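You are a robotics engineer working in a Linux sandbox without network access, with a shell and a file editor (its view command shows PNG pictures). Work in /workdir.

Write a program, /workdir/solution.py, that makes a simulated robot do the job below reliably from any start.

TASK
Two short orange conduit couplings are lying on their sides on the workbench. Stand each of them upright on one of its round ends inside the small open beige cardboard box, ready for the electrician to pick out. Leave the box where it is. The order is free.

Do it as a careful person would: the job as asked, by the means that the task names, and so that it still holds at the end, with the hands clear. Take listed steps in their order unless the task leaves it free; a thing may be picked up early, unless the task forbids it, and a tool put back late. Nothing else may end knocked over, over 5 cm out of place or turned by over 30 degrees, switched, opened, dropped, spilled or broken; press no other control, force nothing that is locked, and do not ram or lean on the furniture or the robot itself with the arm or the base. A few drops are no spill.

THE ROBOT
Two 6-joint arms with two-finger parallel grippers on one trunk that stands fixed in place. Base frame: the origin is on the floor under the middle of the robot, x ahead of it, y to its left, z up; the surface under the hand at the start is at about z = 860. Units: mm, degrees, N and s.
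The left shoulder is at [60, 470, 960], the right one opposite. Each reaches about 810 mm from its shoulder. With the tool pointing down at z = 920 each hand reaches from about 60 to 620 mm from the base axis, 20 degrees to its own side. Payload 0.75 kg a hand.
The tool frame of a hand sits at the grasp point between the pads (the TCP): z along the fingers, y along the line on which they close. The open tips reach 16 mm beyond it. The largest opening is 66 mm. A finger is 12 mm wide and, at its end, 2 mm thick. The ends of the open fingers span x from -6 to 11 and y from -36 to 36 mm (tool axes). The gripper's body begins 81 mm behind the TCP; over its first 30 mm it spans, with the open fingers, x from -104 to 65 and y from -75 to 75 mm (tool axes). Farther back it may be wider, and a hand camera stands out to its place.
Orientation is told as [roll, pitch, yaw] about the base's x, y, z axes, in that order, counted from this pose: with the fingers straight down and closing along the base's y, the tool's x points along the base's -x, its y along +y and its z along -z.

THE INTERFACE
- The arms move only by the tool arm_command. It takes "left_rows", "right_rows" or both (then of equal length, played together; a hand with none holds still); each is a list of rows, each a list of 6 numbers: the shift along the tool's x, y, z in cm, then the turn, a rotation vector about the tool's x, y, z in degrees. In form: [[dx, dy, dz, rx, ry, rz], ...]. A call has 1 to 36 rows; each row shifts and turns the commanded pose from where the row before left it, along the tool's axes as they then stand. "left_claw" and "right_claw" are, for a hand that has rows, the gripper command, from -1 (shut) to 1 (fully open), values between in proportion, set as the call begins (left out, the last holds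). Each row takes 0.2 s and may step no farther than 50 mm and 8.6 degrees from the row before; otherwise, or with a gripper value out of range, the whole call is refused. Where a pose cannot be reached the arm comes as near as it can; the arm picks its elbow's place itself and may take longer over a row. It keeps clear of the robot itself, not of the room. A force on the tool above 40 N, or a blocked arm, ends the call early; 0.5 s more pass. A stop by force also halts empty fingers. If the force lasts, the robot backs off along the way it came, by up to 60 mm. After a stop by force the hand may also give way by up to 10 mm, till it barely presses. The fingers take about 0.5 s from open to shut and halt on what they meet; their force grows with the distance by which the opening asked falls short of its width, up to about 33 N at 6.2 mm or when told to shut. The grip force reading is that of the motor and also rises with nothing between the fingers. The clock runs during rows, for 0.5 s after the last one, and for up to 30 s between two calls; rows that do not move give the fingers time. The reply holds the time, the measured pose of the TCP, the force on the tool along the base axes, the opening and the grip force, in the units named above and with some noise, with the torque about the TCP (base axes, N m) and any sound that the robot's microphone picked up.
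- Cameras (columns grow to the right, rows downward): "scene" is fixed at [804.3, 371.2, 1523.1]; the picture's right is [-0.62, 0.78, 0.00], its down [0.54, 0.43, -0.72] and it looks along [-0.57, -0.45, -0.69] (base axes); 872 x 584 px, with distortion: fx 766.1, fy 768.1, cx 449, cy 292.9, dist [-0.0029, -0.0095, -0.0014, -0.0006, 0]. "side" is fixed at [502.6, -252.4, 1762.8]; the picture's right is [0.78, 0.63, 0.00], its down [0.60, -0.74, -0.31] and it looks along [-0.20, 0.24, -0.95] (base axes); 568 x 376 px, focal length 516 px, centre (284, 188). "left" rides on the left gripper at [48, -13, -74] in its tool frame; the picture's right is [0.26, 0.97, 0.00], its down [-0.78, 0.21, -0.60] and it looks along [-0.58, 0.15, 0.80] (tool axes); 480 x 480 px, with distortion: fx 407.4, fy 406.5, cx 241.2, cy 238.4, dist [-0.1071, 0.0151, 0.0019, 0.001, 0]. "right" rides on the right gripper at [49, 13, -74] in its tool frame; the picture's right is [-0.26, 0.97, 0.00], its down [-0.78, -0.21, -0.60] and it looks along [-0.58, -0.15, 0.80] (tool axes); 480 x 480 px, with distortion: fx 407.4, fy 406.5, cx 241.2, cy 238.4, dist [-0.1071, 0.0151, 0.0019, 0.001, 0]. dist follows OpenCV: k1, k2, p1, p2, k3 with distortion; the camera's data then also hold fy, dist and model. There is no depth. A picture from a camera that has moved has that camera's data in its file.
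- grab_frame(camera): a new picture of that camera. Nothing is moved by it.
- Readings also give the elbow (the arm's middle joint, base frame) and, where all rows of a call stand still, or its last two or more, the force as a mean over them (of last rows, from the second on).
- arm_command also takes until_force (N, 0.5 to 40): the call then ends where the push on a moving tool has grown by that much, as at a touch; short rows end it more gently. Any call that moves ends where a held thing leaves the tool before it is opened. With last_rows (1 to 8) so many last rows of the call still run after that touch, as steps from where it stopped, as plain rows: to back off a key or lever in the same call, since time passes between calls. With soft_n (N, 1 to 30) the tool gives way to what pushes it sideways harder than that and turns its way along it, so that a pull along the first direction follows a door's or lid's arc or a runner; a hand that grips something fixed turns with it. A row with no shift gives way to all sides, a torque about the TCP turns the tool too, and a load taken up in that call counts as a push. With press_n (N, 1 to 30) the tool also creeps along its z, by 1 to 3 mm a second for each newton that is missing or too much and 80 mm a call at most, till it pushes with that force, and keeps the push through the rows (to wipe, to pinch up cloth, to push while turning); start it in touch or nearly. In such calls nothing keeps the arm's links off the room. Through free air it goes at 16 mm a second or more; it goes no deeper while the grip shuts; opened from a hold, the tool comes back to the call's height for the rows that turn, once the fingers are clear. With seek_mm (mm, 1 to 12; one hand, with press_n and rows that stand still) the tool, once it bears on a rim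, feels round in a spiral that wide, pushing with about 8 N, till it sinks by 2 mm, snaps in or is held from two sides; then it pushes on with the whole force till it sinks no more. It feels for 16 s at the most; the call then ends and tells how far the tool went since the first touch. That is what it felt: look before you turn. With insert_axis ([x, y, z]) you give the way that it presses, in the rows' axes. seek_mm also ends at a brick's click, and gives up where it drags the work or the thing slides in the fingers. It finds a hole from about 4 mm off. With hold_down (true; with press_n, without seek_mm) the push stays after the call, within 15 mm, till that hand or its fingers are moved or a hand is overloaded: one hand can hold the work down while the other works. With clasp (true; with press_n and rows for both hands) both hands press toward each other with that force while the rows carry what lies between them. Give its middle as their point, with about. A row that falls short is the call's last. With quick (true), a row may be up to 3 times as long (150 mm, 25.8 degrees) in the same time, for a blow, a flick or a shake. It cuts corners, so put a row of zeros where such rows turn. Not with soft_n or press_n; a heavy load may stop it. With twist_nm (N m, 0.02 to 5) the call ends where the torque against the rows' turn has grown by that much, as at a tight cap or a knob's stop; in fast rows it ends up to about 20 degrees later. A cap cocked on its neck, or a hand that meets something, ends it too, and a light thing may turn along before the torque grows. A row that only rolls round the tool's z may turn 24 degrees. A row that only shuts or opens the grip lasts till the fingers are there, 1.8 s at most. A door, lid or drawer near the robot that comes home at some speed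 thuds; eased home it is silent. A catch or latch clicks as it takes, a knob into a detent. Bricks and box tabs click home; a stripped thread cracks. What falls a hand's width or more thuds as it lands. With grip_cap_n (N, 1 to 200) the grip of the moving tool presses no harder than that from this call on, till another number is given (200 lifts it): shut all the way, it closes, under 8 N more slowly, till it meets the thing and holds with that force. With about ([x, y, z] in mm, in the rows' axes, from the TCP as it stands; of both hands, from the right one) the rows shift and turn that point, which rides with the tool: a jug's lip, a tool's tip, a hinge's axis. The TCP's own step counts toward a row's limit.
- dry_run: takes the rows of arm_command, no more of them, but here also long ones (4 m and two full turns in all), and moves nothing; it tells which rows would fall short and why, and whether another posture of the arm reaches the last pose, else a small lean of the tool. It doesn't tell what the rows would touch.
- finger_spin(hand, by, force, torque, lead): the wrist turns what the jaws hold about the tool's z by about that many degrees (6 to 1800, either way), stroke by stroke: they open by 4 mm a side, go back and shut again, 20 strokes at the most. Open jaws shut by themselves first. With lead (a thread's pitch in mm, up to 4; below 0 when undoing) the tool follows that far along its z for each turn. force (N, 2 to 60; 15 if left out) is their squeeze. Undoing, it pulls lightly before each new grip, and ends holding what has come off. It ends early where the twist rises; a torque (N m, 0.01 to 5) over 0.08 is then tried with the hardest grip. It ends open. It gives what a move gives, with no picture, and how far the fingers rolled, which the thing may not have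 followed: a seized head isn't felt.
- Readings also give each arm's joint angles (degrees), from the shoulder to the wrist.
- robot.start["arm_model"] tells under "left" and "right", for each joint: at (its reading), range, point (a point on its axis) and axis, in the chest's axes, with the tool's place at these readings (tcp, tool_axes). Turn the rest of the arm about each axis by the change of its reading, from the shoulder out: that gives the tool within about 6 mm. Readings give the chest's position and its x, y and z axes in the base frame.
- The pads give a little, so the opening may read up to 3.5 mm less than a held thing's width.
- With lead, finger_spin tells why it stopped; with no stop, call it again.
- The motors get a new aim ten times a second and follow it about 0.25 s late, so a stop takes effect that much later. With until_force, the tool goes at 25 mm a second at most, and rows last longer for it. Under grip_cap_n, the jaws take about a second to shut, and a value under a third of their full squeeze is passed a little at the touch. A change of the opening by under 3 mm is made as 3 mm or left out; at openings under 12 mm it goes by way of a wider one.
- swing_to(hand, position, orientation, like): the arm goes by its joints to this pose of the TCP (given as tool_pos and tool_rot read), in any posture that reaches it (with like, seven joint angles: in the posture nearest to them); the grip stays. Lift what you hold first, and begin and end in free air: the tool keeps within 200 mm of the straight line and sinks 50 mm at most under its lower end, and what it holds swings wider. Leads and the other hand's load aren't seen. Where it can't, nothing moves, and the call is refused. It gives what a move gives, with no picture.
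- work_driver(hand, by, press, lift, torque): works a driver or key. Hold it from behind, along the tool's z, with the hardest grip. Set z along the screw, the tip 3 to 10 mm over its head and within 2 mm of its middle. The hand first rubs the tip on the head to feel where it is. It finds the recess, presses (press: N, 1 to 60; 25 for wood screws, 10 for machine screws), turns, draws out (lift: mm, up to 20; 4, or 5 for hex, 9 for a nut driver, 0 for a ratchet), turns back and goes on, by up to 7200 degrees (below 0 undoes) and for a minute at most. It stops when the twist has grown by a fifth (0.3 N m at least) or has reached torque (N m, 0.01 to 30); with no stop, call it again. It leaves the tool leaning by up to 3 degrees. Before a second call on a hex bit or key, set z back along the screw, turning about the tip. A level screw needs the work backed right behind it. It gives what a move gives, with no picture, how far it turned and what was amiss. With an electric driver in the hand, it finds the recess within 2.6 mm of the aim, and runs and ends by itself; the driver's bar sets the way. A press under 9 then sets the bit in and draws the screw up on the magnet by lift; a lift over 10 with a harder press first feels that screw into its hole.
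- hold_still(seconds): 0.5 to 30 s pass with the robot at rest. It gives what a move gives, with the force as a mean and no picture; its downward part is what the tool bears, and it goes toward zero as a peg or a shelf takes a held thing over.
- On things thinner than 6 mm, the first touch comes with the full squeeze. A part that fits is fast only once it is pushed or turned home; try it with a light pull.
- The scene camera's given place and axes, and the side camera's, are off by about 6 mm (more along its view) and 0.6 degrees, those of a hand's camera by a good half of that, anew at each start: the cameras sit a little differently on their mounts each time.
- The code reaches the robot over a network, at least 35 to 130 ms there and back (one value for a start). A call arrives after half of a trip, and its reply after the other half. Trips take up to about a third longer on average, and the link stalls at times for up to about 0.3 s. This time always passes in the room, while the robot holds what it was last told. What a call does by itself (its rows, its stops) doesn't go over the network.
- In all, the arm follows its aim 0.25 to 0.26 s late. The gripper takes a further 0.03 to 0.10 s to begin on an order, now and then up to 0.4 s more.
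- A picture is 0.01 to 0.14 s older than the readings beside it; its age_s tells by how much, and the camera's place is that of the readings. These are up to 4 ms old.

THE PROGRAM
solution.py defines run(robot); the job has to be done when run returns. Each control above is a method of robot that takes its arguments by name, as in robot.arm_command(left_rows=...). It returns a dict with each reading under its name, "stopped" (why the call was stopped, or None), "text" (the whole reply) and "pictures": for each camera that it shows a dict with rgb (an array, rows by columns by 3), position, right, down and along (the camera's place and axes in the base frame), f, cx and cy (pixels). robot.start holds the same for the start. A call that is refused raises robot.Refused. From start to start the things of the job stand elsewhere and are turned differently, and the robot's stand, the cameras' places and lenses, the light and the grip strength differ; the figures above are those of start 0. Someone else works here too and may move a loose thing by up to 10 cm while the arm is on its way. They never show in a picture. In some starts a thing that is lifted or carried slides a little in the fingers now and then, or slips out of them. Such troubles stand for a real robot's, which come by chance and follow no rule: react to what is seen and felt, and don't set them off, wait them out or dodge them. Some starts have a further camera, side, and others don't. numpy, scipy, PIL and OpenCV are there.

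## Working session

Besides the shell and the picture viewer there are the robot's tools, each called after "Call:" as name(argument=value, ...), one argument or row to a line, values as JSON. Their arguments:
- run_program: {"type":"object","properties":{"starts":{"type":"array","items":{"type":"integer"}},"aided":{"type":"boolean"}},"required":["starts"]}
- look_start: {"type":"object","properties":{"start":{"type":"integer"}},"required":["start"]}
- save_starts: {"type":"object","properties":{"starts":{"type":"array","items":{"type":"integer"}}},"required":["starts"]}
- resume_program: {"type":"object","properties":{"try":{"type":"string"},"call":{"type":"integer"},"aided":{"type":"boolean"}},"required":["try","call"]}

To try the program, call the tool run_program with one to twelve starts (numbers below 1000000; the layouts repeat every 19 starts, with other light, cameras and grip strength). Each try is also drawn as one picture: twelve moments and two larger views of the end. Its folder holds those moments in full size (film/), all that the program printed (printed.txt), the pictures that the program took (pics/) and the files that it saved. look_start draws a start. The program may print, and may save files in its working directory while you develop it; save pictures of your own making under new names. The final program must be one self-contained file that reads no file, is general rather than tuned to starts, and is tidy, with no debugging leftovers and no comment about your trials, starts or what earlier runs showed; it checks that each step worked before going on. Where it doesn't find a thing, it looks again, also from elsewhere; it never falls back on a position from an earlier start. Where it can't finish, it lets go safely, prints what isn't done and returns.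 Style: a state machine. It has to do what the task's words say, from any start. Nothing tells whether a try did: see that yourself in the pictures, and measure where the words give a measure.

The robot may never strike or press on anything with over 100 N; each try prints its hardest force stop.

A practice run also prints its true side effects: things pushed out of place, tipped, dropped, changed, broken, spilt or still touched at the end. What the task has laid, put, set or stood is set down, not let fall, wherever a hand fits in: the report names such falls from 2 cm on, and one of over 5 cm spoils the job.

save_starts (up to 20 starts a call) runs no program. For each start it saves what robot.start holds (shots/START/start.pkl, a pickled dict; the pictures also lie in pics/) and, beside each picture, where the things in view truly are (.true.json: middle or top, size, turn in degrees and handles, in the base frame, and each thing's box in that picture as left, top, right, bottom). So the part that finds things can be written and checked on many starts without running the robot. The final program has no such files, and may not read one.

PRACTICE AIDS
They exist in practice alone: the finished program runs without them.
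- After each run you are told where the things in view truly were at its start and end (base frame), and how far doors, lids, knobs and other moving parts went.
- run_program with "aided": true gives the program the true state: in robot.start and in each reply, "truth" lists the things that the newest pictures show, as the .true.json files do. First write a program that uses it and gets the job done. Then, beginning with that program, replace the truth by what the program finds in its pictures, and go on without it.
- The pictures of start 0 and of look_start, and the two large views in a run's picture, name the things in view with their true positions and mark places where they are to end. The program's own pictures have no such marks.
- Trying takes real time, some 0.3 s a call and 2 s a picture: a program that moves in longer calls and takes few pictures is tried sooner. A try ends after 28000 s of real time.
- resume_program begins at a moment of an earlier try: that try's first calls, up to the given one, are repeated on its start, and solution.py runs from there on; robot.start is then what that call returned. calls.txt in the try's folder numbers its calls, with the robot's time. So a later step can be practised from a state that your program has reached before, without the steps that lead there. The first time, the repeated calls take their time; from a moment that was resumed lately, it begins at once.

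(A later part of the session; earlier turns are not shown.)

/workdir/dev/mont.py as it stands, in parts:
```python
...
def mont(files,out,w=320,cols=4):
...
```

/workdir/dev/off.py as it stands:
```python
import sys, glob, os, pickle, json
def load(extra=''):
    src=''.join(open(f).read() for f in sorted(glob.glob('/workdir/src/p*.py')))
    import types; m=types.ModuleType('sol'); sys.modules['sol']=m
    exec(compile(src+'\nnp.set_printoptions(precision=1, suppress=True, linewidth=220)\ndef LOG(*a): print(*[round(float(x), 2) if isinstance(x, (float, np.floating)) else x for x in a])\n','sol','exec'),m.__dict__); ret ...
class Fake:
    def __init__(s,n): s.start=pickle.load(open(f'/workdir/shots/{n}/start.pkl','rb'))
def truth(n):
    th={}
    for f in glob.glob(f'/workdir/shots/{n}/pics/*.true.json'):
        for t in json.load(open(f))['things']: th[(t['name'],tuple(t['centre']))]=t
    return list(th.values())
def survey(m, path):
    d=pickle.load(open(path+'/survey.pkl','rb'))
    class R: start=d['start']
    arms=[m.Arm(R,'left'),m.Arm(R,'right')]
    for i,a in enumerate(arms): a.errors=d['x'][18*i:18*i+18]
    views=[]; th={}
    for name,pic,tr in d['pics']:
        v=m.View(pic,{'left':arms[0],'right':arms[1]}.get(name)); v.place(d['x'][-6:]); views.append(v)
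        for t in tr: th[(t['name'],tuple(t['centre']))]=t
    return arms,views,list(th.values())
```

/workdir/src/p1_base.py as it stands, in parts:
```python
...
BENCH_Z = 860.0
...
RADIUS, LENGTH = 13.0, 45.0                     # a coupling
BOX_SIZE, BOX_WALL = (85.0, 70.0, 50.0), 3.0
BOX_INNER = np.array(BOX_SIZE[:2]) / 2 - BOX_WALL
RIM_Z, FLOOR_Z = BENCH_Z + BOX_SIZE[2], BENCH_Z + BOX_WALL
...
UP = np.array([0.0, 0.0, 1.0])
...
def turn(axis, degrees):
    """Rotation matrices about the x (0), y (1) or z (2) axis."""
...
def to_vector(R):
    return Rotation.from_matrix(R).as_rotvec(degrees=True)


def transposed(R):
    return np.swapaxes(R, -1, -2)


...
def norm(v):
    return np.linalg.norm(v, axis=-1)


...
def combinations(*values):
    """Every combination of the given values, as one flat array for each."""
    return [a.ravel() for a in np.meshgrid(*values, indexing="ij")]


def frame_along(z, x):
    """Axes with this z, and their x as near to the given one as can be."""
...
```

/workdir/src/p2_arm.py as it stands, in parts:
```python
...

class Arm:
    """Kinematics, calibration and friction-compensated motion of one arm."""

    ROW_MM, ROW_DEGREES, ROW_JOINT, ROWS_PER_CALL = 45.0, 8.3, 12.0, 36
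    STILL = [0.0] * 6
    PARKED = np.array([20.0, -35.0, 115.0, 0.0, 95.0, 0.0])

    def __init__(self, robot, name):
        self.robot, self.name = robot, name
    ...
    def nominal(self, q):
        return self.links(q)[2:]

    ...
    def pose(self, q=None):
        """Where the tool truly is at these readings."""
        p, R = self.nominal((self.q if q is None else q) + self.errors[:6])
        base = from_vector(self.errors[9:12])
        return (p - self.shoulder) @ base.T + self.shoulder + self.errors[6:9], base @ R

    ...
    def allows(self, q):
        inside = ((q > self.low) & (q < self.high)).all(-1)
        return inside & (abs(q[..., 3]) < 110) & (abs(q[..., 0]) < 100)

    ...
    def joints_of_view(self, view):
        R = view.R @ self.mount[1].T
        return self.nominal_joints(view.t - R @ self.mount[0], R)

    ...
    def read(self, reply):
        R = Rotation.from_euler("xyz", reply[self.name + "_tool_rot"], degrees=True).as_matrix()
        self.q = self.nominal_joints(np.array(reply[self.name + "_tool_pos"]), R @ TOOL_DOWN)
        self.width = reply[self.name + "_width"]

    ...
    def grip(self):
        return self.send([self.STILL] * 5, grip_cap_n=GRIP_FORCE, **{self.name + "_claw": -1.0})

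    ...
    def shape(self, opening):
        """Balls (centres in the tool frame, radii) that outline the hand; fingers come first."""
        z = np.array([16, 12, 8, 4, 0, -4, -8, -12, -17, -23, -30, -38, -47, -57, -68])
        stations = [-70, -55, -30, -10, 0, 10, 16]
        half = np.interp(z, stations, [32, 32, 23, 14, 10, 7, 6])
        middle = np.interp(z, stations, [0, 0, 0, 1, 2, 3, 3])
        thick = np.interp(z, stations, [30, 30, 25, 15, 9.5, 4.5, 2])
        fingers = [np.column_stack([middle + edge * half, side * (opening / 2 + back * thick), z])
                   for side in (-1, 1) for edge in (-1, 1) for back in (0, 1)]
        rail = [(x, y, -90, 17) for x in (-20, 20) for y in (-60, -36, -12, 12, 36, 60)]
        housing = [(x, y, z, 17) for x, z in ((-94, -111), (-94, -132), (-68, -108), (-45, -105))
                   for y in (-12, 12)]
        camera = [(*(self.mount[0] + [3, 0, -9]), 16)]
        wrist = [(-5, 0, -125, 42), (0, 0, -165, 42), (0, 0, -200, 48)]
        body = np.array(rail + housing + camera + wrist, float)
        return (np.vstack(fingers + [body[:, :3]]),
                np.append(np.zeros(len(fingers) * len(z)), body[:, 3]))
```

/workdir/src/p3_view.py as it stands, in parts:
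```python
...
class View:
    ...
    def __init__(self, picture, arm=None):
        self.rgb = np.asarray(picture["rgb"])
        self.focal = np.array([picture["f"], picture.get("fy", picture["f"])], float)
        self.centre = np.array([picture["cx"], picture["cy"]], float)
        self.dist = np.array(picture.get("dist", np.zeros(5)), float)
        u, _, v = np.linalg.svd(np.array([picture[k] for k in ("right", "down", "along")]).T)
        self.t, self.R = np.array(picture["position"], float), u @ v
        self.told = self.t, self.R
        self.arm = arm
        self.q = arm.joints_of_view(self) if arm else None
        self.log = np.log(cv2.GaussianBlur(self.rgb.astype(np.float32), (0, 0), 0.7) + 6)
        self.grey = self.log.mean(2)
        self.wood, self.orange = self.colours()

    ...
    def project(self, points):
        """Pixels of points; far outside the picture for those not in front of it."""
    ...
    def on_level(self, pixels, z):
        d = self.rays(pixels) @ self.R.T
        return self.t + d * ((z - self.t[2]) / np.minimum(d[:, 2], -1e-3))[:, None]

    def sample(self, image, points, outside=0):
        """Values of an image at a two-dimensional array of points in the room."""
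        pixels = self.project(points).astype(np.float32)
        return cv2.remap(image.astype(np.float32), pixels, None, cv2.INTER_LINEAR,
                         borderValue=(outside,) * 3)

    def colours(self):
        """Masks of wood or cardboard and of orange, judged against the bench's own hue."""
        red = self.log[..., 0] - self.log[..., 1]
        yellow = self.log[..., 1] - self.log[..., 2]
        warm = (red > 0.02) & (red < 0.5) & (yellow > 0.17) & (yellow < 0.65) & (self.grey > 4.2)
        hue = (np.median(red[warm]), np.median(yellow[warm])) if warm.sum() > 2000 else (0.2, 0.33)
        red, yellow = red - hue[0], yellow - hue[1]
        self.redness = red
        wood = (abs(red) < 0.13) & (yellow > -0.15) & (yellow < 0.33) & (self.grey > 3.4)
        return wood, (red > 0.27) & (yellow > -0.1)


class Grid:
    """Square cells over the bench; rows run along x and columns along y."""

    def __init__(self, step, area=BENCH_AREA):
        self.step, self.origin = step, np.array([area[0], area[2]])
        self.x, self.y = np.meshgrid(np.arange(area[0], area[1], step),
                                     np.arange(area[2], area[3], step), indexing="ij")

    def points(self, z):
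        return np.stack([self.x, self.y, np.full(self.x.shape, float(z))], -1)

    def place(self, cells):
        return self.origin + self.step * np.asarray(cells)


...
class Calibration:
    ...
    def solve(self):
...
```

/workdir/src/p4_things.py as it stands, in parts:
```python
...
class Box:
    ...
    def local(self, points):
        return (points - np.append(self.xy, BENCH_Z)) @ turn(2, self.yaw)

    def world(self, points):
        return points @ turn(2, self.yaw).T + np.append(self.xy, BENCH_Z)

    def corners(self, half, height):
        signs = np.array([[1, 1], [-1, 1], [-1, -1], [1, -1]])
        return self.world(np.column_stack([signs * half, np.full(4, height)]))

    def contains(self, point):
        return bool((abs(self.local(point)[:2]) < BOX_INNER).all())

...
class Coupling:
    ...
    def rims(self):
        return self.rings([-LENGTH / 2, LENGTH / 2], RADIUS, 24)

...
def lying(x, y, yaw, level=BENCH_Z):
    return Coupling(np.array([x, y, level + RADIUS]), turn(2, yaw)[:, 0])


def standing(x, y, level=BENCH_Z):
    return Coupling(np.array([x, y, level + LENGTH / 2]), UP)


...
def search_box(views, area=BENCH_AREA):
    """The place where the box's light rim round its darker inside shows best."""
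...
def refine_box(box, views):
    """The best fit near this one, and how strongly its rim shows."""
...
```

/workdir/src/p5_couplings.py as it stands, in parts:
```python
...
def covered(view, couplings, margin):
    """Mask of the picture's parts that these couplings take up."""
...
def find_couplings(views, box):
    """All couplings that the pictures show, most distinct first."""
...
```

View /workdir/pics/m.png

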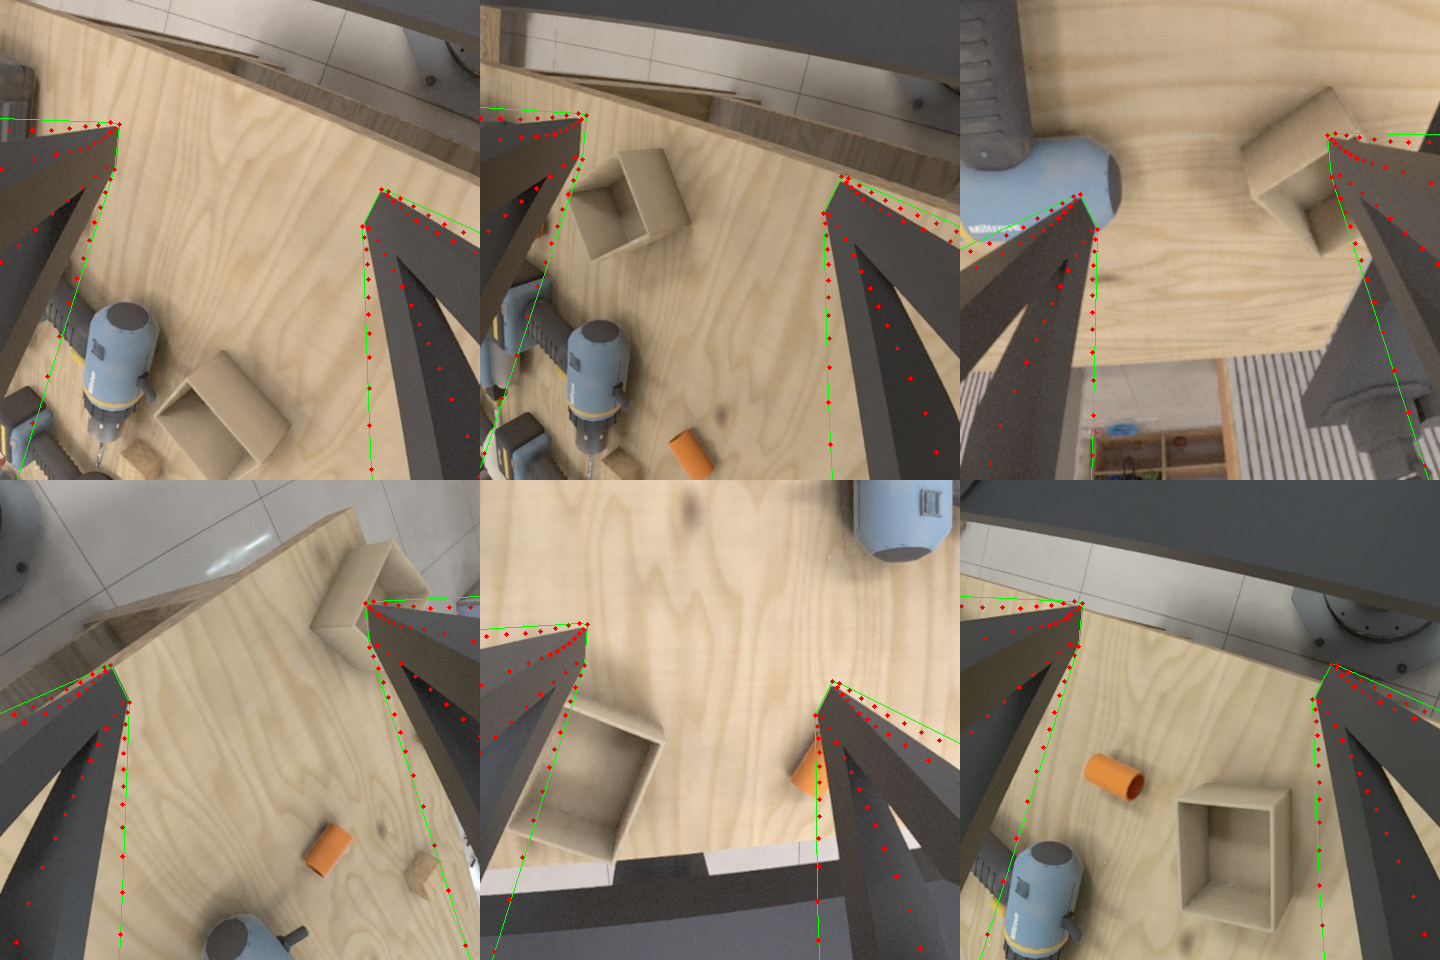

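```bash
cd /workdir; python3 - <<'EOF'
s=open('/workdir/src/p3_view.py').read()
s=s.replace('''        self.q = arm.joints_of_view(self) if arm else None
''','''        self.q = arm.joints_of_view(self) if arm else None
        self.fingers = self.finger_mask()
''')
a=s.index("    def colours(self)"); b=s.index("class Grid")
s=s[:a]+'''    def finger_mask(self):
        """Where a hand's camera may see its own fingers."""
        mask = np.zeros(self.rgb.shape[:2], np.uint8)
        if self.arm:
            p, R = self.arm.nominal(self.q)
            for finger in finger_points(self.arm.width):
                points = p + finger @ R.T
                pixels = self.project(points[(points - self.t) @ self.R[:, 2] > 10])
                cv2.fillConvexPoly(mask, cv2.convexHull(pixels.astype(np.int32)), 1)
        return cv2.dilate(mask, np.ones((25, 25))) > 0

    def colours(self):
        """Masks of wood or cardboard and of orange, judged against the bench's own hue."""
        red = self.log[..., 0] - self.log[..., 1]
        yellow = self.log[..., 1] - self.log[..., 2]
        warm = (red > 0.02) & (red < 0.5) & (yellow > 0.17) & (yellow < 0.65) & (self.grey > 4.2)
        hue = (np.median(red[warm]), np.median(yellow[warm])) if warm.sum() > 2000 else (0.2, 0.33)
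        red, yellow = red - hue[0], yellow - hue[1]
        wood = (abs(red) < 0.13) & (yellow > -0.15) & (yellow < 0.33) & (self.grey > 3.6)
        orange = (red > 0.27) & (yellow > -0.1) & (self.log[..., 0] > 4.0)
        return (wood & ~(self.fingers & (self.grey < 4.45)),
                orange & ~(self.fingers & (self.log[..., 0] < 4.5)))


'''+s[b:]
open('/workdir/src/p3_view.py','w').write(s)
s=open('/workdir/src/p2_arm.py').read()
a=s.index("        z = np.array([16, 12"); b=s.index("        rail = ")
s=s[:a]+s[b:]
s=s.replace('''        return (np.vstack(fingers + [body[:, :3]]),
                np.append(np.zeros(len(fingers) * len(z)), body[:, 3]))
''','''        fingers = np.vstack(finger_points(opening))
        return np.vstack([fingers, body[:, :3]]), np.append(np.zeros(len(fingers)), body[:, 3])
''')
s=s.replace('''class Arm:''','''def finger_points(opening):
    """Points along the four edges of each wedge-shaped finger, in the tool frame."""
    z = np.array([16, 12, 8, 4, 0, -4, -8, -12, -17, -23, -30, -38, -47, -57, -68])
    stations = [-70, -55, -30, -10, 0, 10, 16]
    half = np.interp(z, stations, [32, 32, 23, 14, 10, 7, 6])
    middle = np.interp(z, stations, [0, 0, 0, 1, 2, 3, 3])
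    thick = np.interp(z, stations, [30, 30, 25, 15, 9.5, 4.5, 2])
    return [np.vstack([np.column_stack([middle + edge * half, side * (opening / 2 + back), z])
                       for edge in (-1, 1) for back in (0 * thick, thick)]) for side in (-1, 1)]


class Arm:''')
open('/workdir/src/p2_arm.py','w').write(s)
EOF
cat > src/p6_bench.py <<'EOF'
# ------------------------------------------------------------------ the bench

def blurred(image, sigma):
    return cv2.GaussianBlur(image.astype(np.float32), (0, 0), sigma)


def grain_agreement(views, grid):
    """For each cell, how many views show wood, and how many of them show the same grain."""
    fine = Grid(grid.step / 3)
    points, masks, grains = fine.points(BENCH_Z), [], []
    for view in views:
        steep = view.t[2] - BENCH_Z > 0.4 * norm(points - view.t)
        mask = (blurred(view.sample(view.wood, points), 1.5) > 0.97) & steep
        grey = view.sample(view.grey, points) * mask
        sharp, soft = (blurred(grey, s) / (blurred(mask, s) + 1e-4) for s in (0.8, 3.0))
        grain = (sharp - soft) * mask
        masks.append(mask)
        grains.append(grain / np.sqrt(blurred(grain ** 2, 3) + 1e-5))
    total, agreeing = sum(grains), 0
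    for grain in grains:
        rest = total - grain
        power = blurred(grain ** 2, 4) * blurred(rest ** 2, 4)
        agreeing = agreeing + (blurred(grain * rest, 4) > 0.4 * np.sqrt(power + 0.05))
    return sum(masks)[::3, ::3], agreeing[::3, ::3]


class Bench:
    """Height map of the other things on the bench, carved by every sight of bare wood."""

    STEP, TALLEST, WOODEN_HEIGHT = 4.0, 84.0, 36.0

    def __init__(self, views, box, couplings):
        self.grid = grid = Grid(self.STEP)
        floor = grid.points(BENCH_Z)
        wooden, agreeing = grain_agreement(views, grid)
        plain = ndimage.binary_opening(agreeing >= 2, np.ones((5, 5)))
        known = np.min([box.distance(floor)] + [c.distance(floor) for c in couplings], 0) < 16
        known |= (abs(box.local(floor)[..., :2]) < BOX_INNER).all(-1)
        top = np.zeros(plain.shape, np.uint8)
        cv2.fillConvexPoly(top, cv2.convexHull(cv2.findNonZero((plain | known).astype(np.uint8))), 1)

        levels = np.arange(self.STEP / 2, self.TALLEST, self.STEP)
        voxels = np.vstack([grid.points(BENCH_Z + z) for z in levels])
        empty = np.zeros(voxels.shape[:2], bool)
        for view in views:
            bare = ndimage.binary_opening(view.wood | covered(view, couplings, 1.0), np.ones((7, 7)))
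            empty |= view.sample(bare, voxels) > 0.9
        solid = ~empty.reshape(len(levels), *top.shape)
        solid[levels < self.WOODEN_HEIGHT] |= ndimage.binary_opening(
            (wooden >= 3) & (agreeing < 2) & ~known, np.ones((3, 3)))
        solid &= ndimage.binary_erosion(top, iterations=2)
        solid = np.logical_or.accumulate(solid[::-1])[::-1]
        self.debug = wooden, agreeing, top, solid.sum(0) * self.STEP  #DEV
        self.field = (ndimage.distance_transform_edt(~np.pad(solid, ((0, 6), (0, 0), (0, 0))))
                      - 0.5) * self.STEP
        self.room = ndimage.distance_transform_edt((plain | known) & ~solid[0]) * self.STEP

    def distance(self, points):
        """Distance from points to the other things."""
        height = (points[..., 2] - BENCH_Z) / self.STEP - 0.5
        cells = np.moveaxis((points[..., :2] - self.grid.origin) / self.STEP, -1, 0)
        above = np.maximum(height - (len(self.field) - 1), 0) * self.STEP
        return ndimage.map_coordinates(self.field, [height, *cells], order=1, mode="nearest") + above


EOF
cat > dev/t_b.py <<'EOF'
import sys,time; sys.path.insert(0,'dev')
from off import *; from mont import mont
m=load(); np=m.np; cv2=m.cv2
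m.LOG=lambda *a:None
ims=[]
for f in sys.argv[1:]:
    arms,views,th=survey(m,f)
    box,sc=m.refine_box(m.search_box(views),views); cs=m.find_couplings(views,box); t=time.time()
    B=m.Bench(views,box,cs); print(f,time.time()-t,[c.centre for c in cs])
    w,ag,top,h=B.debug
    P=m.Grid(2.).points(860); rgb=[v.sample(v.rgb,P,np.nan) for v in views]
    o=np.nan_to_num(np.nanmedian(rgb,0))[...,::-1].astype(np.uint8).copy()
    up=lambda x:cv2.resize(x,o.shape[1::-1],interpolation=cv2.INTER_NEAREST)
    a=up(np.dstack([w*0,np.clip(ag*50,0,255),np.clip((w-ag)*50,0,255)]).astype(np.uint8))
    hh=cv2.applyColorMap((h*3).astype(np.uint8),cv2.COLORMAP_JET); hh[h==0]=(90,90,90); hh[B.room>40]=(200,200,200); hh[top==0]=0; hh=up(hh)
    for im in (o,hh):
        px=lambda p:tuple(((p[:2]-B.grid.origin)/2)[::-1].astype(int).tolist())
        cv2.polylines(im,[np.array([px(c) for c in box.corners(m.BOX_INNER+3,0)])],True,(255,0,255),1)
        for c in cs: cv2.line(im,px(c.centre-c.axis*22),px(c.centre+c.axis*22),(255,0,255),3)
    ims+=[o,a,hh]
mont(ims,'pics/m.png',520,3)
EOF
python3 dev/t_b.py runs/008_start{0,2,8,12} 2>&1 | grep -v Warn
```

```text
  o=np.nan_to_num(np.nanmedian(rgb,0))[...,::-1].astype(np.uint8).copy()
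runs/008_start0 1.6593115329742432 [array([468.4, 179.1, 873. ]), array([ 420.9, -237.8,  873. ])]
runs/008_start2 1.5133588314056396 [array([ 603.4, -215.2,  873. ]), array([660.4, 159.5, 873. ])]
runs/008_start8 1.4016697406768799 [array([551.8, -43.4, 873. ]), array([ 404.1, -322.5,  873. ])]
runs/008_start12 1.4500484466552734 [array([603.8,  51.8, 873. ]), array([593.7, 236.7, 873. ])]
```

View /workdir/pics/m.png

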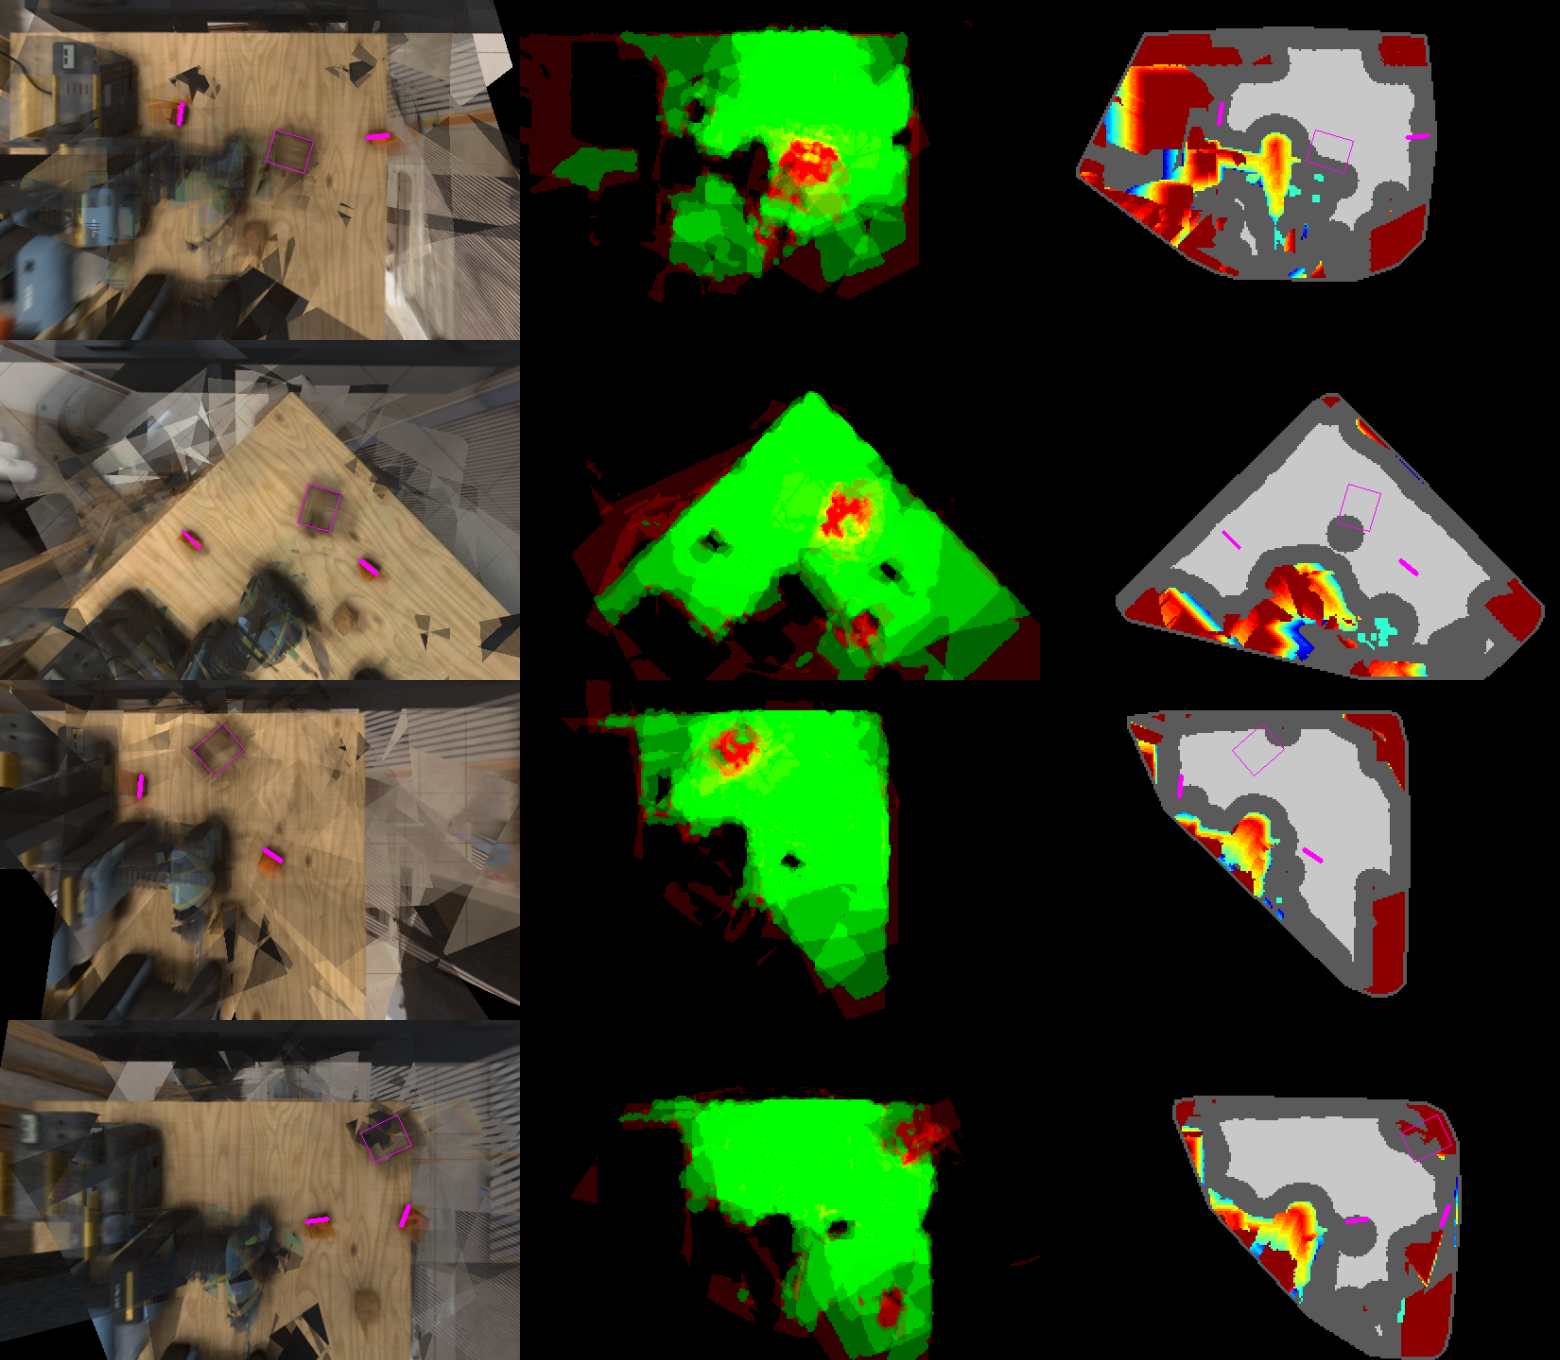

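```bash
cd /workdir; cat > src/p6_bench.py <<'EOF'
# ------------------------------------------------------------------ the bench

def blurred(image, sigma):
    return cv2.GaussianBlur(image.astype(np.float32), (0, 0), sigma)


def grain_agreement(views, box, grid):
    """For each cell, how many views show wood, and how many of them show the same grain."""
    fine = Grid(grid.step / 3)
    points, masks, grains = fine.points(BENCH_Z), [], []
    corners = np.vstack([box.corners(BOX_INNER + BOX_WALL + 2, z) for z in (0, BOX_SIZE[2])])
    for view in views:
        mask = view.sample(view.wood, points) * (view.t[2] - BENCH_Z > 0.4 * norm(points - view.t))
        shadow = view.t + (corners - view.t) * (BENCH_Z - view.t[2]) / (corners - view.t)[:, 2:]
        cells = (shadow[:, 1::-1] - fine.origin[::-1]) / fine.step
        cv2.fillConvexPoly(mask, cv2.convexHull(cells.astype(np.int32)), 0)
        mask = blurred(mask, 1.5) > 0.97
        grey = view.sample(view.grey, points) * mask
        sharp, soft = (blurred(grey, s) / (blurred(mask, s) + 1e-4) for s in (0.8, 3.0))
        grain = (sharp - soft) * mask
        masks.append(mask)
        grains.append(grain / np.sqrt(blurred(grain ** 2, 3) + 1e-5))
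    total, agreeing = sum(grains), 0
    for grain, mask in zip(grains, masks):
        rest = total - grain
        power = blurred(grain ** 2, 4) * blurred(rest ** 2, 4)
        agreeing = agreeing + mask * (blurred(grain * rest, 4) > 0.45 * np.sqrt(power + 0.05))
    return sum(masks)[::3, ::3], agreeing[::3, ::3]


def within_edges(bare, grid):
    """The cells inside every long straight line at which the bare wood ends."""
    inside = np.ones(bare.shape, bool)
    for angle in np.radians(np.arange(0, 360, 1.5)):
        out = grid.x * np.cos(angle) + grid.y * np.sin(angle)
        edge = out[bare].max(initial=-np.inf)
        if (out[bare] > edge - 12).sum() * grid.step ** 2 > 8 * 200:
            inside &= out < edge - 6
    return inside


class Bench:
    """Height map of the other things on the bench, carved by every sight of bare wood."""

    STEP, TALLEST, WOODEN_HEIGHT = 4.0, 80.0, 36.0

    def __init__(self, views, box, couplings):
        self.grid = grid = Grid(self.STEP)
        floor = grid.points(BENCH_Z)
        wooden, agreeing = grain_agreement(views, box, grid)
        disputed = (wooden >= 3) & (agreeing <= 0.5 * wooden)
        plain = ndimage.binary_opening((agreeing >= 2) & ~disputed, np.ones((3, 3)))
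        under = np.min([box.distance(floor)] + [c.distance(floor) for c in couplings], 0) < 13
        under |= (abs(box.local(floor)[..., :2]) < BOX_INNER).all(-1)
        top = within_edges(plain, grid)

        levels = np.arange(self.STEP / 2, self.TALLEST, self.STEP)
        voxels = np.vstack([grid.points(BENCH_Z + z) for z in levels])
        empty, witnesses = np.zeros(voxels.shape[:2], bool), 0
        for view in views:
            bare = ndimage.binary_opening(view.wood | covered(view, couplings, 1.0), np.ones((7, 7)))
            pixels = np.column_stack(combinations(*map(range, bare.shape))[::-1])
            cells = (view.on_level(pixels, BENCH_Z)[:, :2] - grid.origin) / self.STEP
            expected = ndimage.map_coordinates(top, cells.T, order=0).reshape(bare.shape)
            verdict = view.sample(np.dstack([bare, expected & ~bare & ~view.fingers]), voxels) > 0.9
            empty |= verdict[..., 0]
            witnesses = witnesses + verdict[..., 1]
        solid = ~empty.reshape(len(levels), *top.shape)
        solid = np.logical_and.accumulate(solid) | solid & (witnesses.reshape(solid.shape) >= 2)
        solid[levels < self.WOODEN_HEIGHT] |= ndimage.binary_opening(disputed, np.ones((4, 4)))
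        solid = np.logical_or.accumulate((solid & top & ~under)[::-1])[::-1]
        self.debug = wooden, agreeing, top, solid.sum(0) * self.STEP  #DEV
        solid = np.pad(solid, ((0, 6), (0, 0), (0, 0)))
        self.field = (ndimage.distance_transform_edt(~solid) - 0.5) * self.STEP
        free = ndimage.binary_closing(plain | under, iterations=3) & top & ~solid[0]
        self.room = ndimage.distance_transform_edt(free) * self.STEP

    def distance(self, points):
        """Distance from points to the other things."""
        height = (points[..., 2] - BENCH_Z) / self.STEP - 0.5
        cells = np.moveaxis((points[..., :2] - self.grid.origin) / self.STEP, -1, 0)
        above = np.maximum(height - (len(self.field) - 1), 0) * self.STEP
        return ndimage.map_coordinates(self.field, [height, *cells], order=1, mode="nearest") + above


EOF
sed -i 's/ims+=\[o,a,hh\]/ims+=[o,hh]/; s/520,3)/400,4)/' dev/t_b.py
python3 dev/t_b.py runs/008_start{0,2,5,6,8,12} 2>&1 | grep -v "Warn\|nanmed" | cut -c1-40
```

```text
runs/008_start0 2.2715930938720703 [arra
runs/008_start2 2.058990478515625 [array
runs/008_start5 1.9869318008422852 [arra
runs/008_start6 2.046403408050537 [array
runs/008_start8 1.9753553867340088 [arra
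runs/008_start12 2.0406999588012695 [arr
```

View /workdir/pics/m.png

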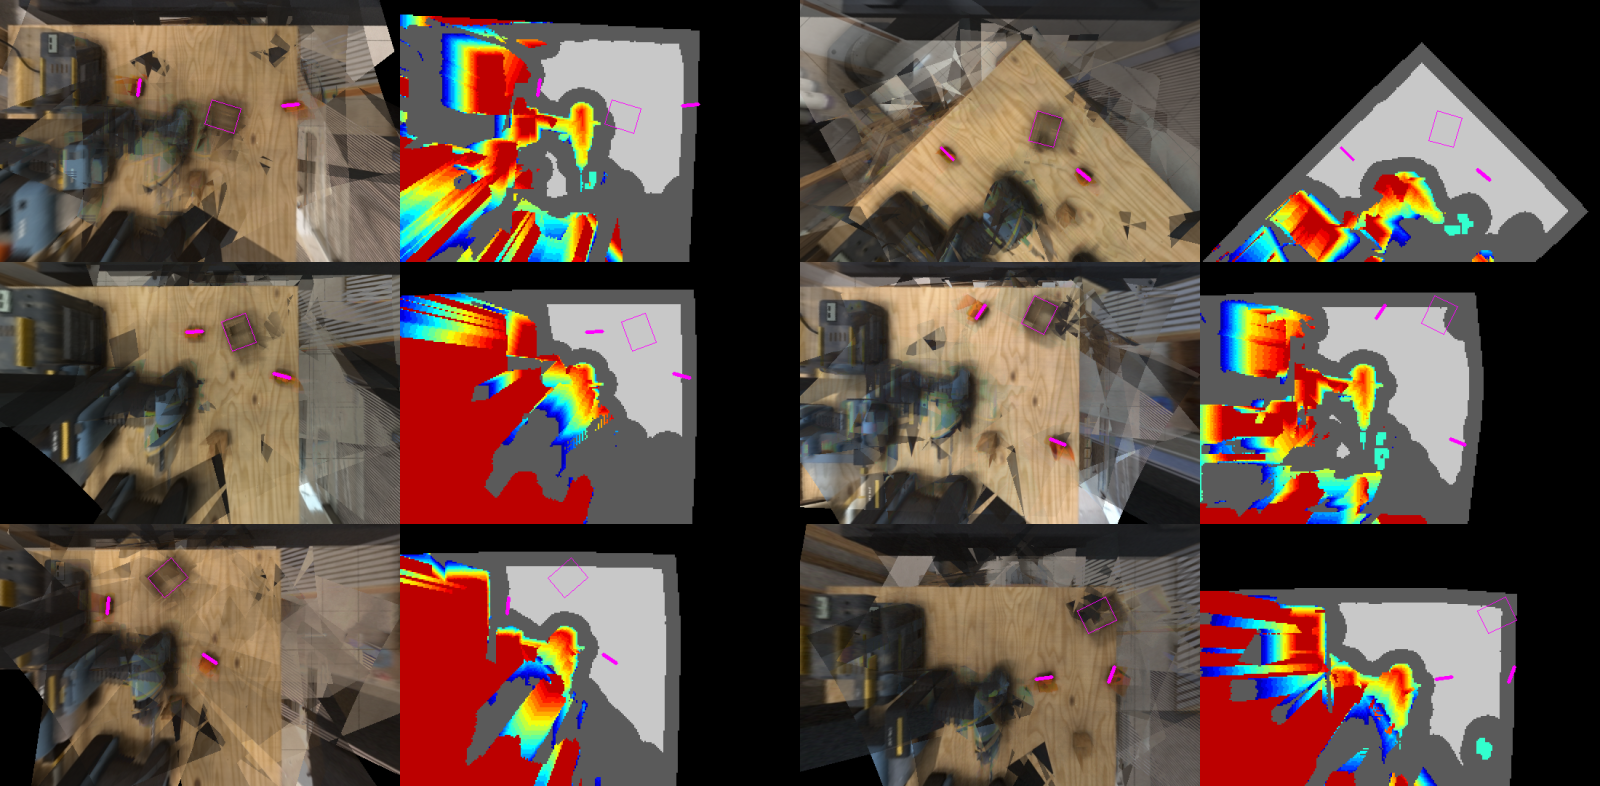

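```bash
cd /workdir; cat > src/p7_plan.py <<'EOF'
# ------------------------------------------------------------------- planning

def side_grasp(lean):
    """A coupling in the tool frame, held near its upper end, leaning from the tool's axis."""
    axis = turn(1, lean) @ -UP
    depth = np.interp(abs(lean), [40, 60], [8, 18])
    return Coupling(GRIP_POINT - (LENGTH / 2 - depth) * axis, axis)


END_GRASP = Coupling(GRIP_POINT, np.array([0.0, 1.0, 0.0]))
GRASPS = [side_grasp(sign * lean) for lean in (12, 20, 26, 31, 36, 41, 46, 51, 56, 65, 78)
          for sign in (-1, 1)] + [side_grasp(0), side_grasp(90), END_GRASP]


def held_width(grasp):
    return LENGTH if abs(grasp.axis[1]) > 0.7 else 2 * RADIUS


def strain(room, least, ample):
    """The cost of a clearance: none if ample, prohibitive below the least."""
    lack = np.maximum(ample - room, 0) / (ample - least)
    return np.where(lack > 1, np.inf, 2.5 * lack ** 2)


@dataclass
class Move:
    """A tool pose at which an arm has a coupling, resting at a place, in a grasp."""
    cost: float
    arm: Arm
    grasp: Coupling
    place: Coupling
    p: np.ndarray
    R: np.ndarray


class Surroundings:
    """Everything that a hand has to keep clear of."""

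    def __init__(self, bench=None, box=None, couplings=(), squeeze=0.0):
        self.bench, self.box, self.couplings, self.squeeze = bench, box, couplings, squeeze

    def clearances(self, arm, p, R, opening, held=None):
        """Least distances of hand poses to the bench top, other things, box and couplings."""
        centres, radii = arm.shape(opening)
        if held:
            centres, radii = np.vstack([centres, held.rims()]), np.pad(radii, (0, 48))
        points = p[:, None] + centres @ transposed(R)
        height = points[..., 2] - BENCH_Z
        far = np.full(height.shape, np.inf)
        distances = [height, self.bench.distance(points) if self.bench else height - Bench.TALLEST,
                     self.box.distance(points) if self.box else far,
                     np.min([far] + [c.distance(points) for c in self.couplings], 0)]
        return np.array([(distance - radii).min(1) for distance in distances])

    def in_box(self, place):
        return self.box.contains(place.centre)

    def hover(self, place):
        """How far above its resting place a coupling is approached and left."""
        return UP * (60.0 if self.in_box(place) else 42.0)

    def moves(self, arm, grasp, places):
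        """For each of some like places, the roomiest way to have the coupling there."""
        boxed = self.in_box(places[0])
        ahead = turn(2, self.box.yaw)[:, 0]
        frames = np.array([[frame_along(sign * place.axis, ahead if place.upright else UP)
                            for sign in (1, -1)] for place in places])
        R = (frames[:, :, None] @ turn(2, np.arange(0, 360, 10.0))
             @ frame_along(grasp.axis, -UP).T).reshape(len(places), -1, 3, 3)
        p = np.array([place.centre for place in places])[:, None] - R @ grasp.centre
        cost = np.full(R.shape[:2], np.inf)
        k = np.nonzero((R[..., 2, 2] < -0.35) & (abs(R[..., 2, 1]) < 0.1))
        q, above = arm.solve(p[k], R[k]), arm.solve(p[k] + self.hover(places[0]), R[k])
        fits = arm.allows(q) & arm.allows(above)
        k, q, above = (k[0][fits], k[1][fits]), q[fits], above[fits]
        if len(q):
            opening = held_width(grasp) + 2 * (BOX_GAP if boxed else BENCH_GAP)
            top, things, box, couplings = self.clearances(arm, p[k], R[k], opening)
            joints = np.minimum(np.minimum(q, above) - arm.low, arm.high - np.maximum(q, above))
            cost[k] = (0.4 * strain(top, 0, 3) + strain(things, 2 - self.squeeze / 2, 16)
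                       + strain(box, -3 - self.squeeze, 5) + strain(couplings, -self.squeeze, 6)
                       + 0.15 * strain(joints, 0, 15).sum(1) + 0.002 * abs(q[:, 3])
                       + 0.15 * (1 + R[k][:, 2, 2]))
        return [Move(cost[i, j], arm, grasp, places[i], p[i, j], R[i, j])
                for i, j in enumerate(cost.argmin(1))]

    def roomiest_opening(self, move):
        """The opening that leaves as much room round the fingers as between them."""
        def room(gap):
            top, *rest = self.clearances(move.arm, move.p[None], move.R[None], width + 2 * gap)
            return min(gap, np.min(rest) + 2.5)

        width = held_width(move.grasp)
        return width + 2 * max(np.arange(2.5, 10.1, 0.5), key=room)

    def route(self, arm, goal, opening, held=None):
        """A joint path to the goal, raised at the shoulder wherever something is in the way."""
        line = np.linspace(arm.q, goal, 25)
        p, R = arm.pose(line)
        count = max(norm(np.diff(p, axis=0)).sum() / 18, abs(goal - arm.q).max() / 7,
                    norm(to_vector(transposed(R[:-1]) @ R[1:])).sum() / 7)
        line = np.linspace(arm.q, goal, int(count) + 2)
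        lifts = np.arange(0, 30, 0.75)[:, None] * np.eye(6)[1]
        p, R = arm.pose((line[:, None] - lifts).reshape(-1, 6))
        room = self.clearances(arm, p, R, opening, held).min(0).reshape(len(line), -1)
        ends = np.minimum(np.arange(len(line)), np.arange(len(line))[::-1])
        wanted = np.minimum(min(room[0, 0], room[-1, 0]) - 1 + 4 * ends, 20)
        need = lifts[(room >= wanted[:, None]).argmax(1), 1]
        steps = abs(np.arange(len(line))[:, None] - np.arange(len(line)))
        need = (need - 1.2 * np.maximum(steps - 1, 0)).max(1)
        path = line - need[:, None] * np.eye(6)[1]
        return [*(path if need[0] else path[1:]), *([goal] if need[-1] else [])]


class Planner:
    """The cheapest chain of pick-and-place steps from any resting place into the box."""

    STEP_COST = 1.0

    def __init__(self, arms, surroundings):
        self.arms, self.around = arms, surroundings
        slots, slot_costs = self.slots()
        spots = self.spots()
        self.groups = [slots, [standing(*xy) for xy in spots],
                       [lying(*xy, yaw) for xy in spots[:16] for yaw in range(0, 180, 30)]]
        self.groups = [group for group in self.groups if group]
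        self.options = [(arm, grasp) for arm in arms for grasp in GRASPS]
        costs = np.array([[move.cost for move in self.moves(*option)] for option in self.options])
        staging = np.array([place.centre for group in self.groups for place in group])[len(slots):]
        detour = (0.001 * norm(staging[:, :2] - surroundings.box.xy)
                  + 0.3 * strain(surroundings.bench.room_at(staging), 0, 90))
        self.to_go = np.append(slot_costs, np.full(len(staging), np.inf))
        for _ in range(4):
            self.onward = self.STEP_COST + (costs + self.to_go).min(1, initial=np.inf)
            self.to_go[len(slots):] = detour + (costs + self.onward[:, None]).min(0)[len(slots):]

    def moves(self, arm, grasp):
        return [move for group in self.groups for move in self.around.moves(arm, grasp, group)]

    def spots(self):
        """Places on the bare bench, well apart, where a coupling can be set down for a new grip."""
        around = self.around
        points = Grid(12.0).points(BENCH_Z + RADIUS).reshape(-1, 3)
        room = np.min([around.bench.room_at(points), around.box.distance(points)]
                      + [c.distance(points) - 10 for c in around.couplings], 0)
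        reach = np.array([norm((points - arm.shoulder)[:, :2]) for arm in self.arms])
        merit = (np.minimum(room, 70) - 0.1 * norm(points[:, :2] - around.box.xy)
                 - 0.3 * np.maximum(reach.min(0) - 560, 0))
        usable = (room > 36) & (reach.min(0) < 700) & (around.box.distance(points) > BOX_INNER[1] + 6)
        spots = []
        while usable.any() and len(spots) < 30:
            spots.append(points[np.where(usable, merit, -np.inf).argmax(), :2])
            usable &= norm(points[:, :2] - spots[-1]) > 40
        return spots

    @staticmethod
    def free_slots(around):
        """Places on the box's floor, and the cost of their nearness to walls and couplings."""
        limit = BOX_INNER - RADIUS - 4
        xy = np.column_stack(combinations(np.linspace(-1, 1, 7), np.linspace(-1, 1, 5))) * limit
        points = around.box.world(np.column_stack([xy, np.full(len(xy), BOX_WALL + RADIUS)]))
        costs = 0.5 * strain((BOX_INNER - RADIUS - abs(xy)).min(1), 1, 7)
        for coupling in around.couplings:
            costs = costs + strain(coupling.distance(points) - RADIUS, 1.5, 9)
        free = np.isfinite(costs)
        return [standing(*point[:2], FLOOR_Z) for point in points[free]], costs[free]

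    def slots(self):
        """Free slots; while the box is empty, each also bears the cost of the next coupling."""
        around = self.around
        slots, costs = self.free_slots(around)
        if not any(around.in_box(coupling) for coupling in around.couplings):
            upright = [move for arm in self.arms for grasp in GRASPS if grasp.axis[2] < -0.75
                       for move in around.moves(arm, grasp, slots)]
            upright = sorted(upright, key=lambda move: move.cost)
            options = list({(move.arm, id(move.grasp)): (move.arm, move.grasp)
                            for move in upright}.values())[:3]
            for i, slot in enumerate(slots):
                then = Surroundings(around.bench, around.box, [slot], around.squeeze)
                left, tight = self.free_slots(then)
                later = [move.cost + cost for option in options if left
                         for move, cost in zip(then.moves(*option, left), tight)]
                costs[i] += min(later + [20.0])
        return slots, costs

    def pick(self, coupling):
        """The grip with which to start on this coupling."""
        moves = [self.around.moves(*option, [coupling])[0] for option in self.options]
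        return min((replace(move, cost=move.cost + onward)
                    for move, onward in zip(moves, self.onward)), key=lambda move: move.cost)

    def place(self, arm, grasp):
        """Where to set down a coupling that is held like this."""
        here = arm.pose()[0]
        return min((replace(move, cost=move.cost + to_go + 0.0005 * norm(move.p - here))
                    for move, to_go in zip(self.moves(arm, grasp), self.to_go)),
                   key=lambda move: move.cost)


EOF
python3 - <<'EOF'
s=open('/workdir/src/p1_base.py').read()
s=s.replace("DARK = ","GRIP_POINT = np.array([3.0, 0.0, 9.0])          # in the tool frame, between the finger tips\nBENCH_GAP, BOX_GAP = 6.0, 3.0                   # room between an open finger and a coupling\nDARK = ")
open('/workdir/src/p1_base.py','w').write(s)
s=open('/workdir/src/p6_bench.py').read()
s=s.replace('''    def distance(self, points):''','''    def room_at(self, points):
        """How far the bare bench reaches round points."""
        cells = (points[:, :2] - self.grid.origin) / self.STEP
        return ndimage.map_coordinates(self.room, cells.T, order=1)

    def distance(self, points):''')
open('/workdir/src/p6_bench.py','w').write(s)
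EOF
cat > dev/t_p.py <<'EOF'
import sys,time; sys.path.insert(0,'dev')
from off import *
m=load(); np=m.np; cv2=m.cv2
m.LOG=lambda *a:None
def show(mv,S):
    R=mv.R; q=mv.arm.solve(mv.p,R); op=S.roomiest_opening(mv)
    cl=S.clearances(mv.arm,mv.p[None],R[None],op)[:,0]
    kind='box'+str(S.box.local(mv.place.centre)[:2].round()) if S.in_box(mv.place) else ('stand' if mv.place.upright else 'lie')+str(mv.place.centre[:2].round())
    return f"{kind} tilt {np.degrees(np.arccos(-R[2,2])):.0f} op {op:.0f} cl {np.minimum(cl,99).round().astype(int)} c {mv.cost:.1f}"
def chain(arms,B,box,cs):
    cs=sorted(cs,key=lambda c:m.norm(c.centre[:2]-box.xy))
    for i in range(2):
        t=time.time(); S=m.Surroundings(B,box,cs[:i]+cs[i+1:]); P=m.Planner(arms,S); t=time.time()-t
        for k in range(5):
            a=P.pick(cs[i])
            if not np.isfinite(a.cost): print('   NO PLAN'); break
            b=P.place(a.arm,a.grasp); g=a.grasp.axis
            print('  ',i,a.arm.name[0],'END' if g[1] else round(np.degrees(np.arctan2(-g[0],-g[2]))),show(a,S),'->',show(b,S),f'{t:.1f}s'*(k==0))
            cs[i]=b.place
            if S.in_box(b.place): break
if __name__=='__main__':
  for f in sys.argv[1:]:
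    arms,views,th=survey(m,f)
    box,sc=m.refine_box(m.search_box(views),views); cs=m.find_couplings(views,box)
    B=m.Bench(views,box,cs); print(f)
    chain(arms,B,box,cs)
EOF
python3 dev/t_p.py runs/008_start{0,2,5,6,8,12} 2>&1
```

```text
runs/008_start0
   0 l 46 lie[468. 179.] tilt 44 op 46 cl [ 4 99 99 99] c 2.9 -> box[ 15. -15.] tilt 46 op 33 cl [28 43  1 99] c 1.8 2.8s
   1 r END lie[ 421. -238.] tilt 10 op 58 cl [ 5  4 89 99] c 5.4 -> lie[384. -20.] tilt 0 op 65 cl [ 6 81 19 62] c 2.7 1.8s
   1 r 56 lie[384. -20.] tilt 34 op 46 cl [ 4 75 57 99] c 2.4 -> box[-8. 15.] tilt 56 op 33 cl [23 49  0  8] c 1.5 
runs/008_start2
   0 l END lie[660. 160.] tilt 40 op 65 cl [ 4 99 56 99] c 3.6 -> lie[564. 160.] tilt 10 op 65 cl [ 5 99 10 99] c 2.8 2.3s
   0 l -31 lie[564. 160.] tilt 59 op 46 cl [ 3 99 72 99] c 2.4 -> box[-15.   8.] tilt 31 op 34 cl [31 99  1 99] c 1.4 
   1 r 56 lie[ 603. -215.] tilt 34 op 46 cl [ 4 99 99 99] c 2.8 -> box[22. -0.] tilt 56 op 41 cl [23 99  0  3] c 2.1 1.3s
runs/008_start5
   0 l 65 lie[372. -85.] tilt 25 op 46 cl [ 4 46 14 99] c 2.5 -> box[-23.   0.] tilt 65 op 32 cl [ 9 99  0 99] c 1.6 3.9s
   1 l -31 lie[493. 155.] tilt 59 op 46 cl [ 3 99 99 99] c 2.3 -> box[15.  0.] tilt 31 op 31 cl [31 99  0  6] c 1.2 1.8s
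runs/008_start6
   0 r -31 lie[ 316. -123.] tilt 59 op 46 cl [ 2 99 24 99] c 2.1 -> box[15. -8.] tilt 31 op 34 cl [31 99  1 99] c 1.0 4.2s
   1 l END lie[674.  89.] tilt 50 op 65 cl [ 4 99 99 99] c 3.6 -> lie[444.  76.] tilt 0 op 65 cl [ 6 99 23 67] c 2.6 1.7s
   1 l -31 lie[444.  76.] tilt 59 op 46 cl [ 3 99 62 99] c 2.3 -> box[-22.   8.] tilt 31 op 32 cl [31 99  1  7] c 1.2 
runs/008_start8
   0 r END lie[ 404. -322.] tilt 0 op 65 cl [ 6 10 78 99] c 3.4 -> lie[408. -80.] tilt 10 op 65 cl [ 5 27 29 81] c 2.4 4.5s
   0 r -31 lie[408. -80.] tilt 59 op 46 cl [ 2 86 13 99] c 2.1 -> box[ 8. 15.] tilt 31 op 36 cl [31 51  3 99] c 1.0 
   1 r -65 lie[552. -43.] tilt 25 op 46 cl [ 4 17 99 99] c 3.7 -> lie[372. -44.] tilt 25 op 46 cl [ 4 43 28 72] c 2.9 1.8s
   1 r 51 lie[372. -44.] tilt 39 op 46 cl [ 4 99 28 75] c 2.5 -> box[-23.   0.] tilt 51 op 34 cl [25 16  0  8] c 1.5 
runs/008_start12
   0 l -51 lie[594. 237.] tilt 39 op 46 cl [ 4 99 23 99] c 2.5 -> box[15. -0.] tilt 51 op 32 cl [18 99  0 99] c 1.5 3.8s
   1 l -31 lie[604.  52.] tilt 59 op 46 cl [ 3 74 37 90] c 2.6 -> box[-22.  -0.] tilt 31 op 31 cl [31 99  0  6] c 1.5 1.4s
```

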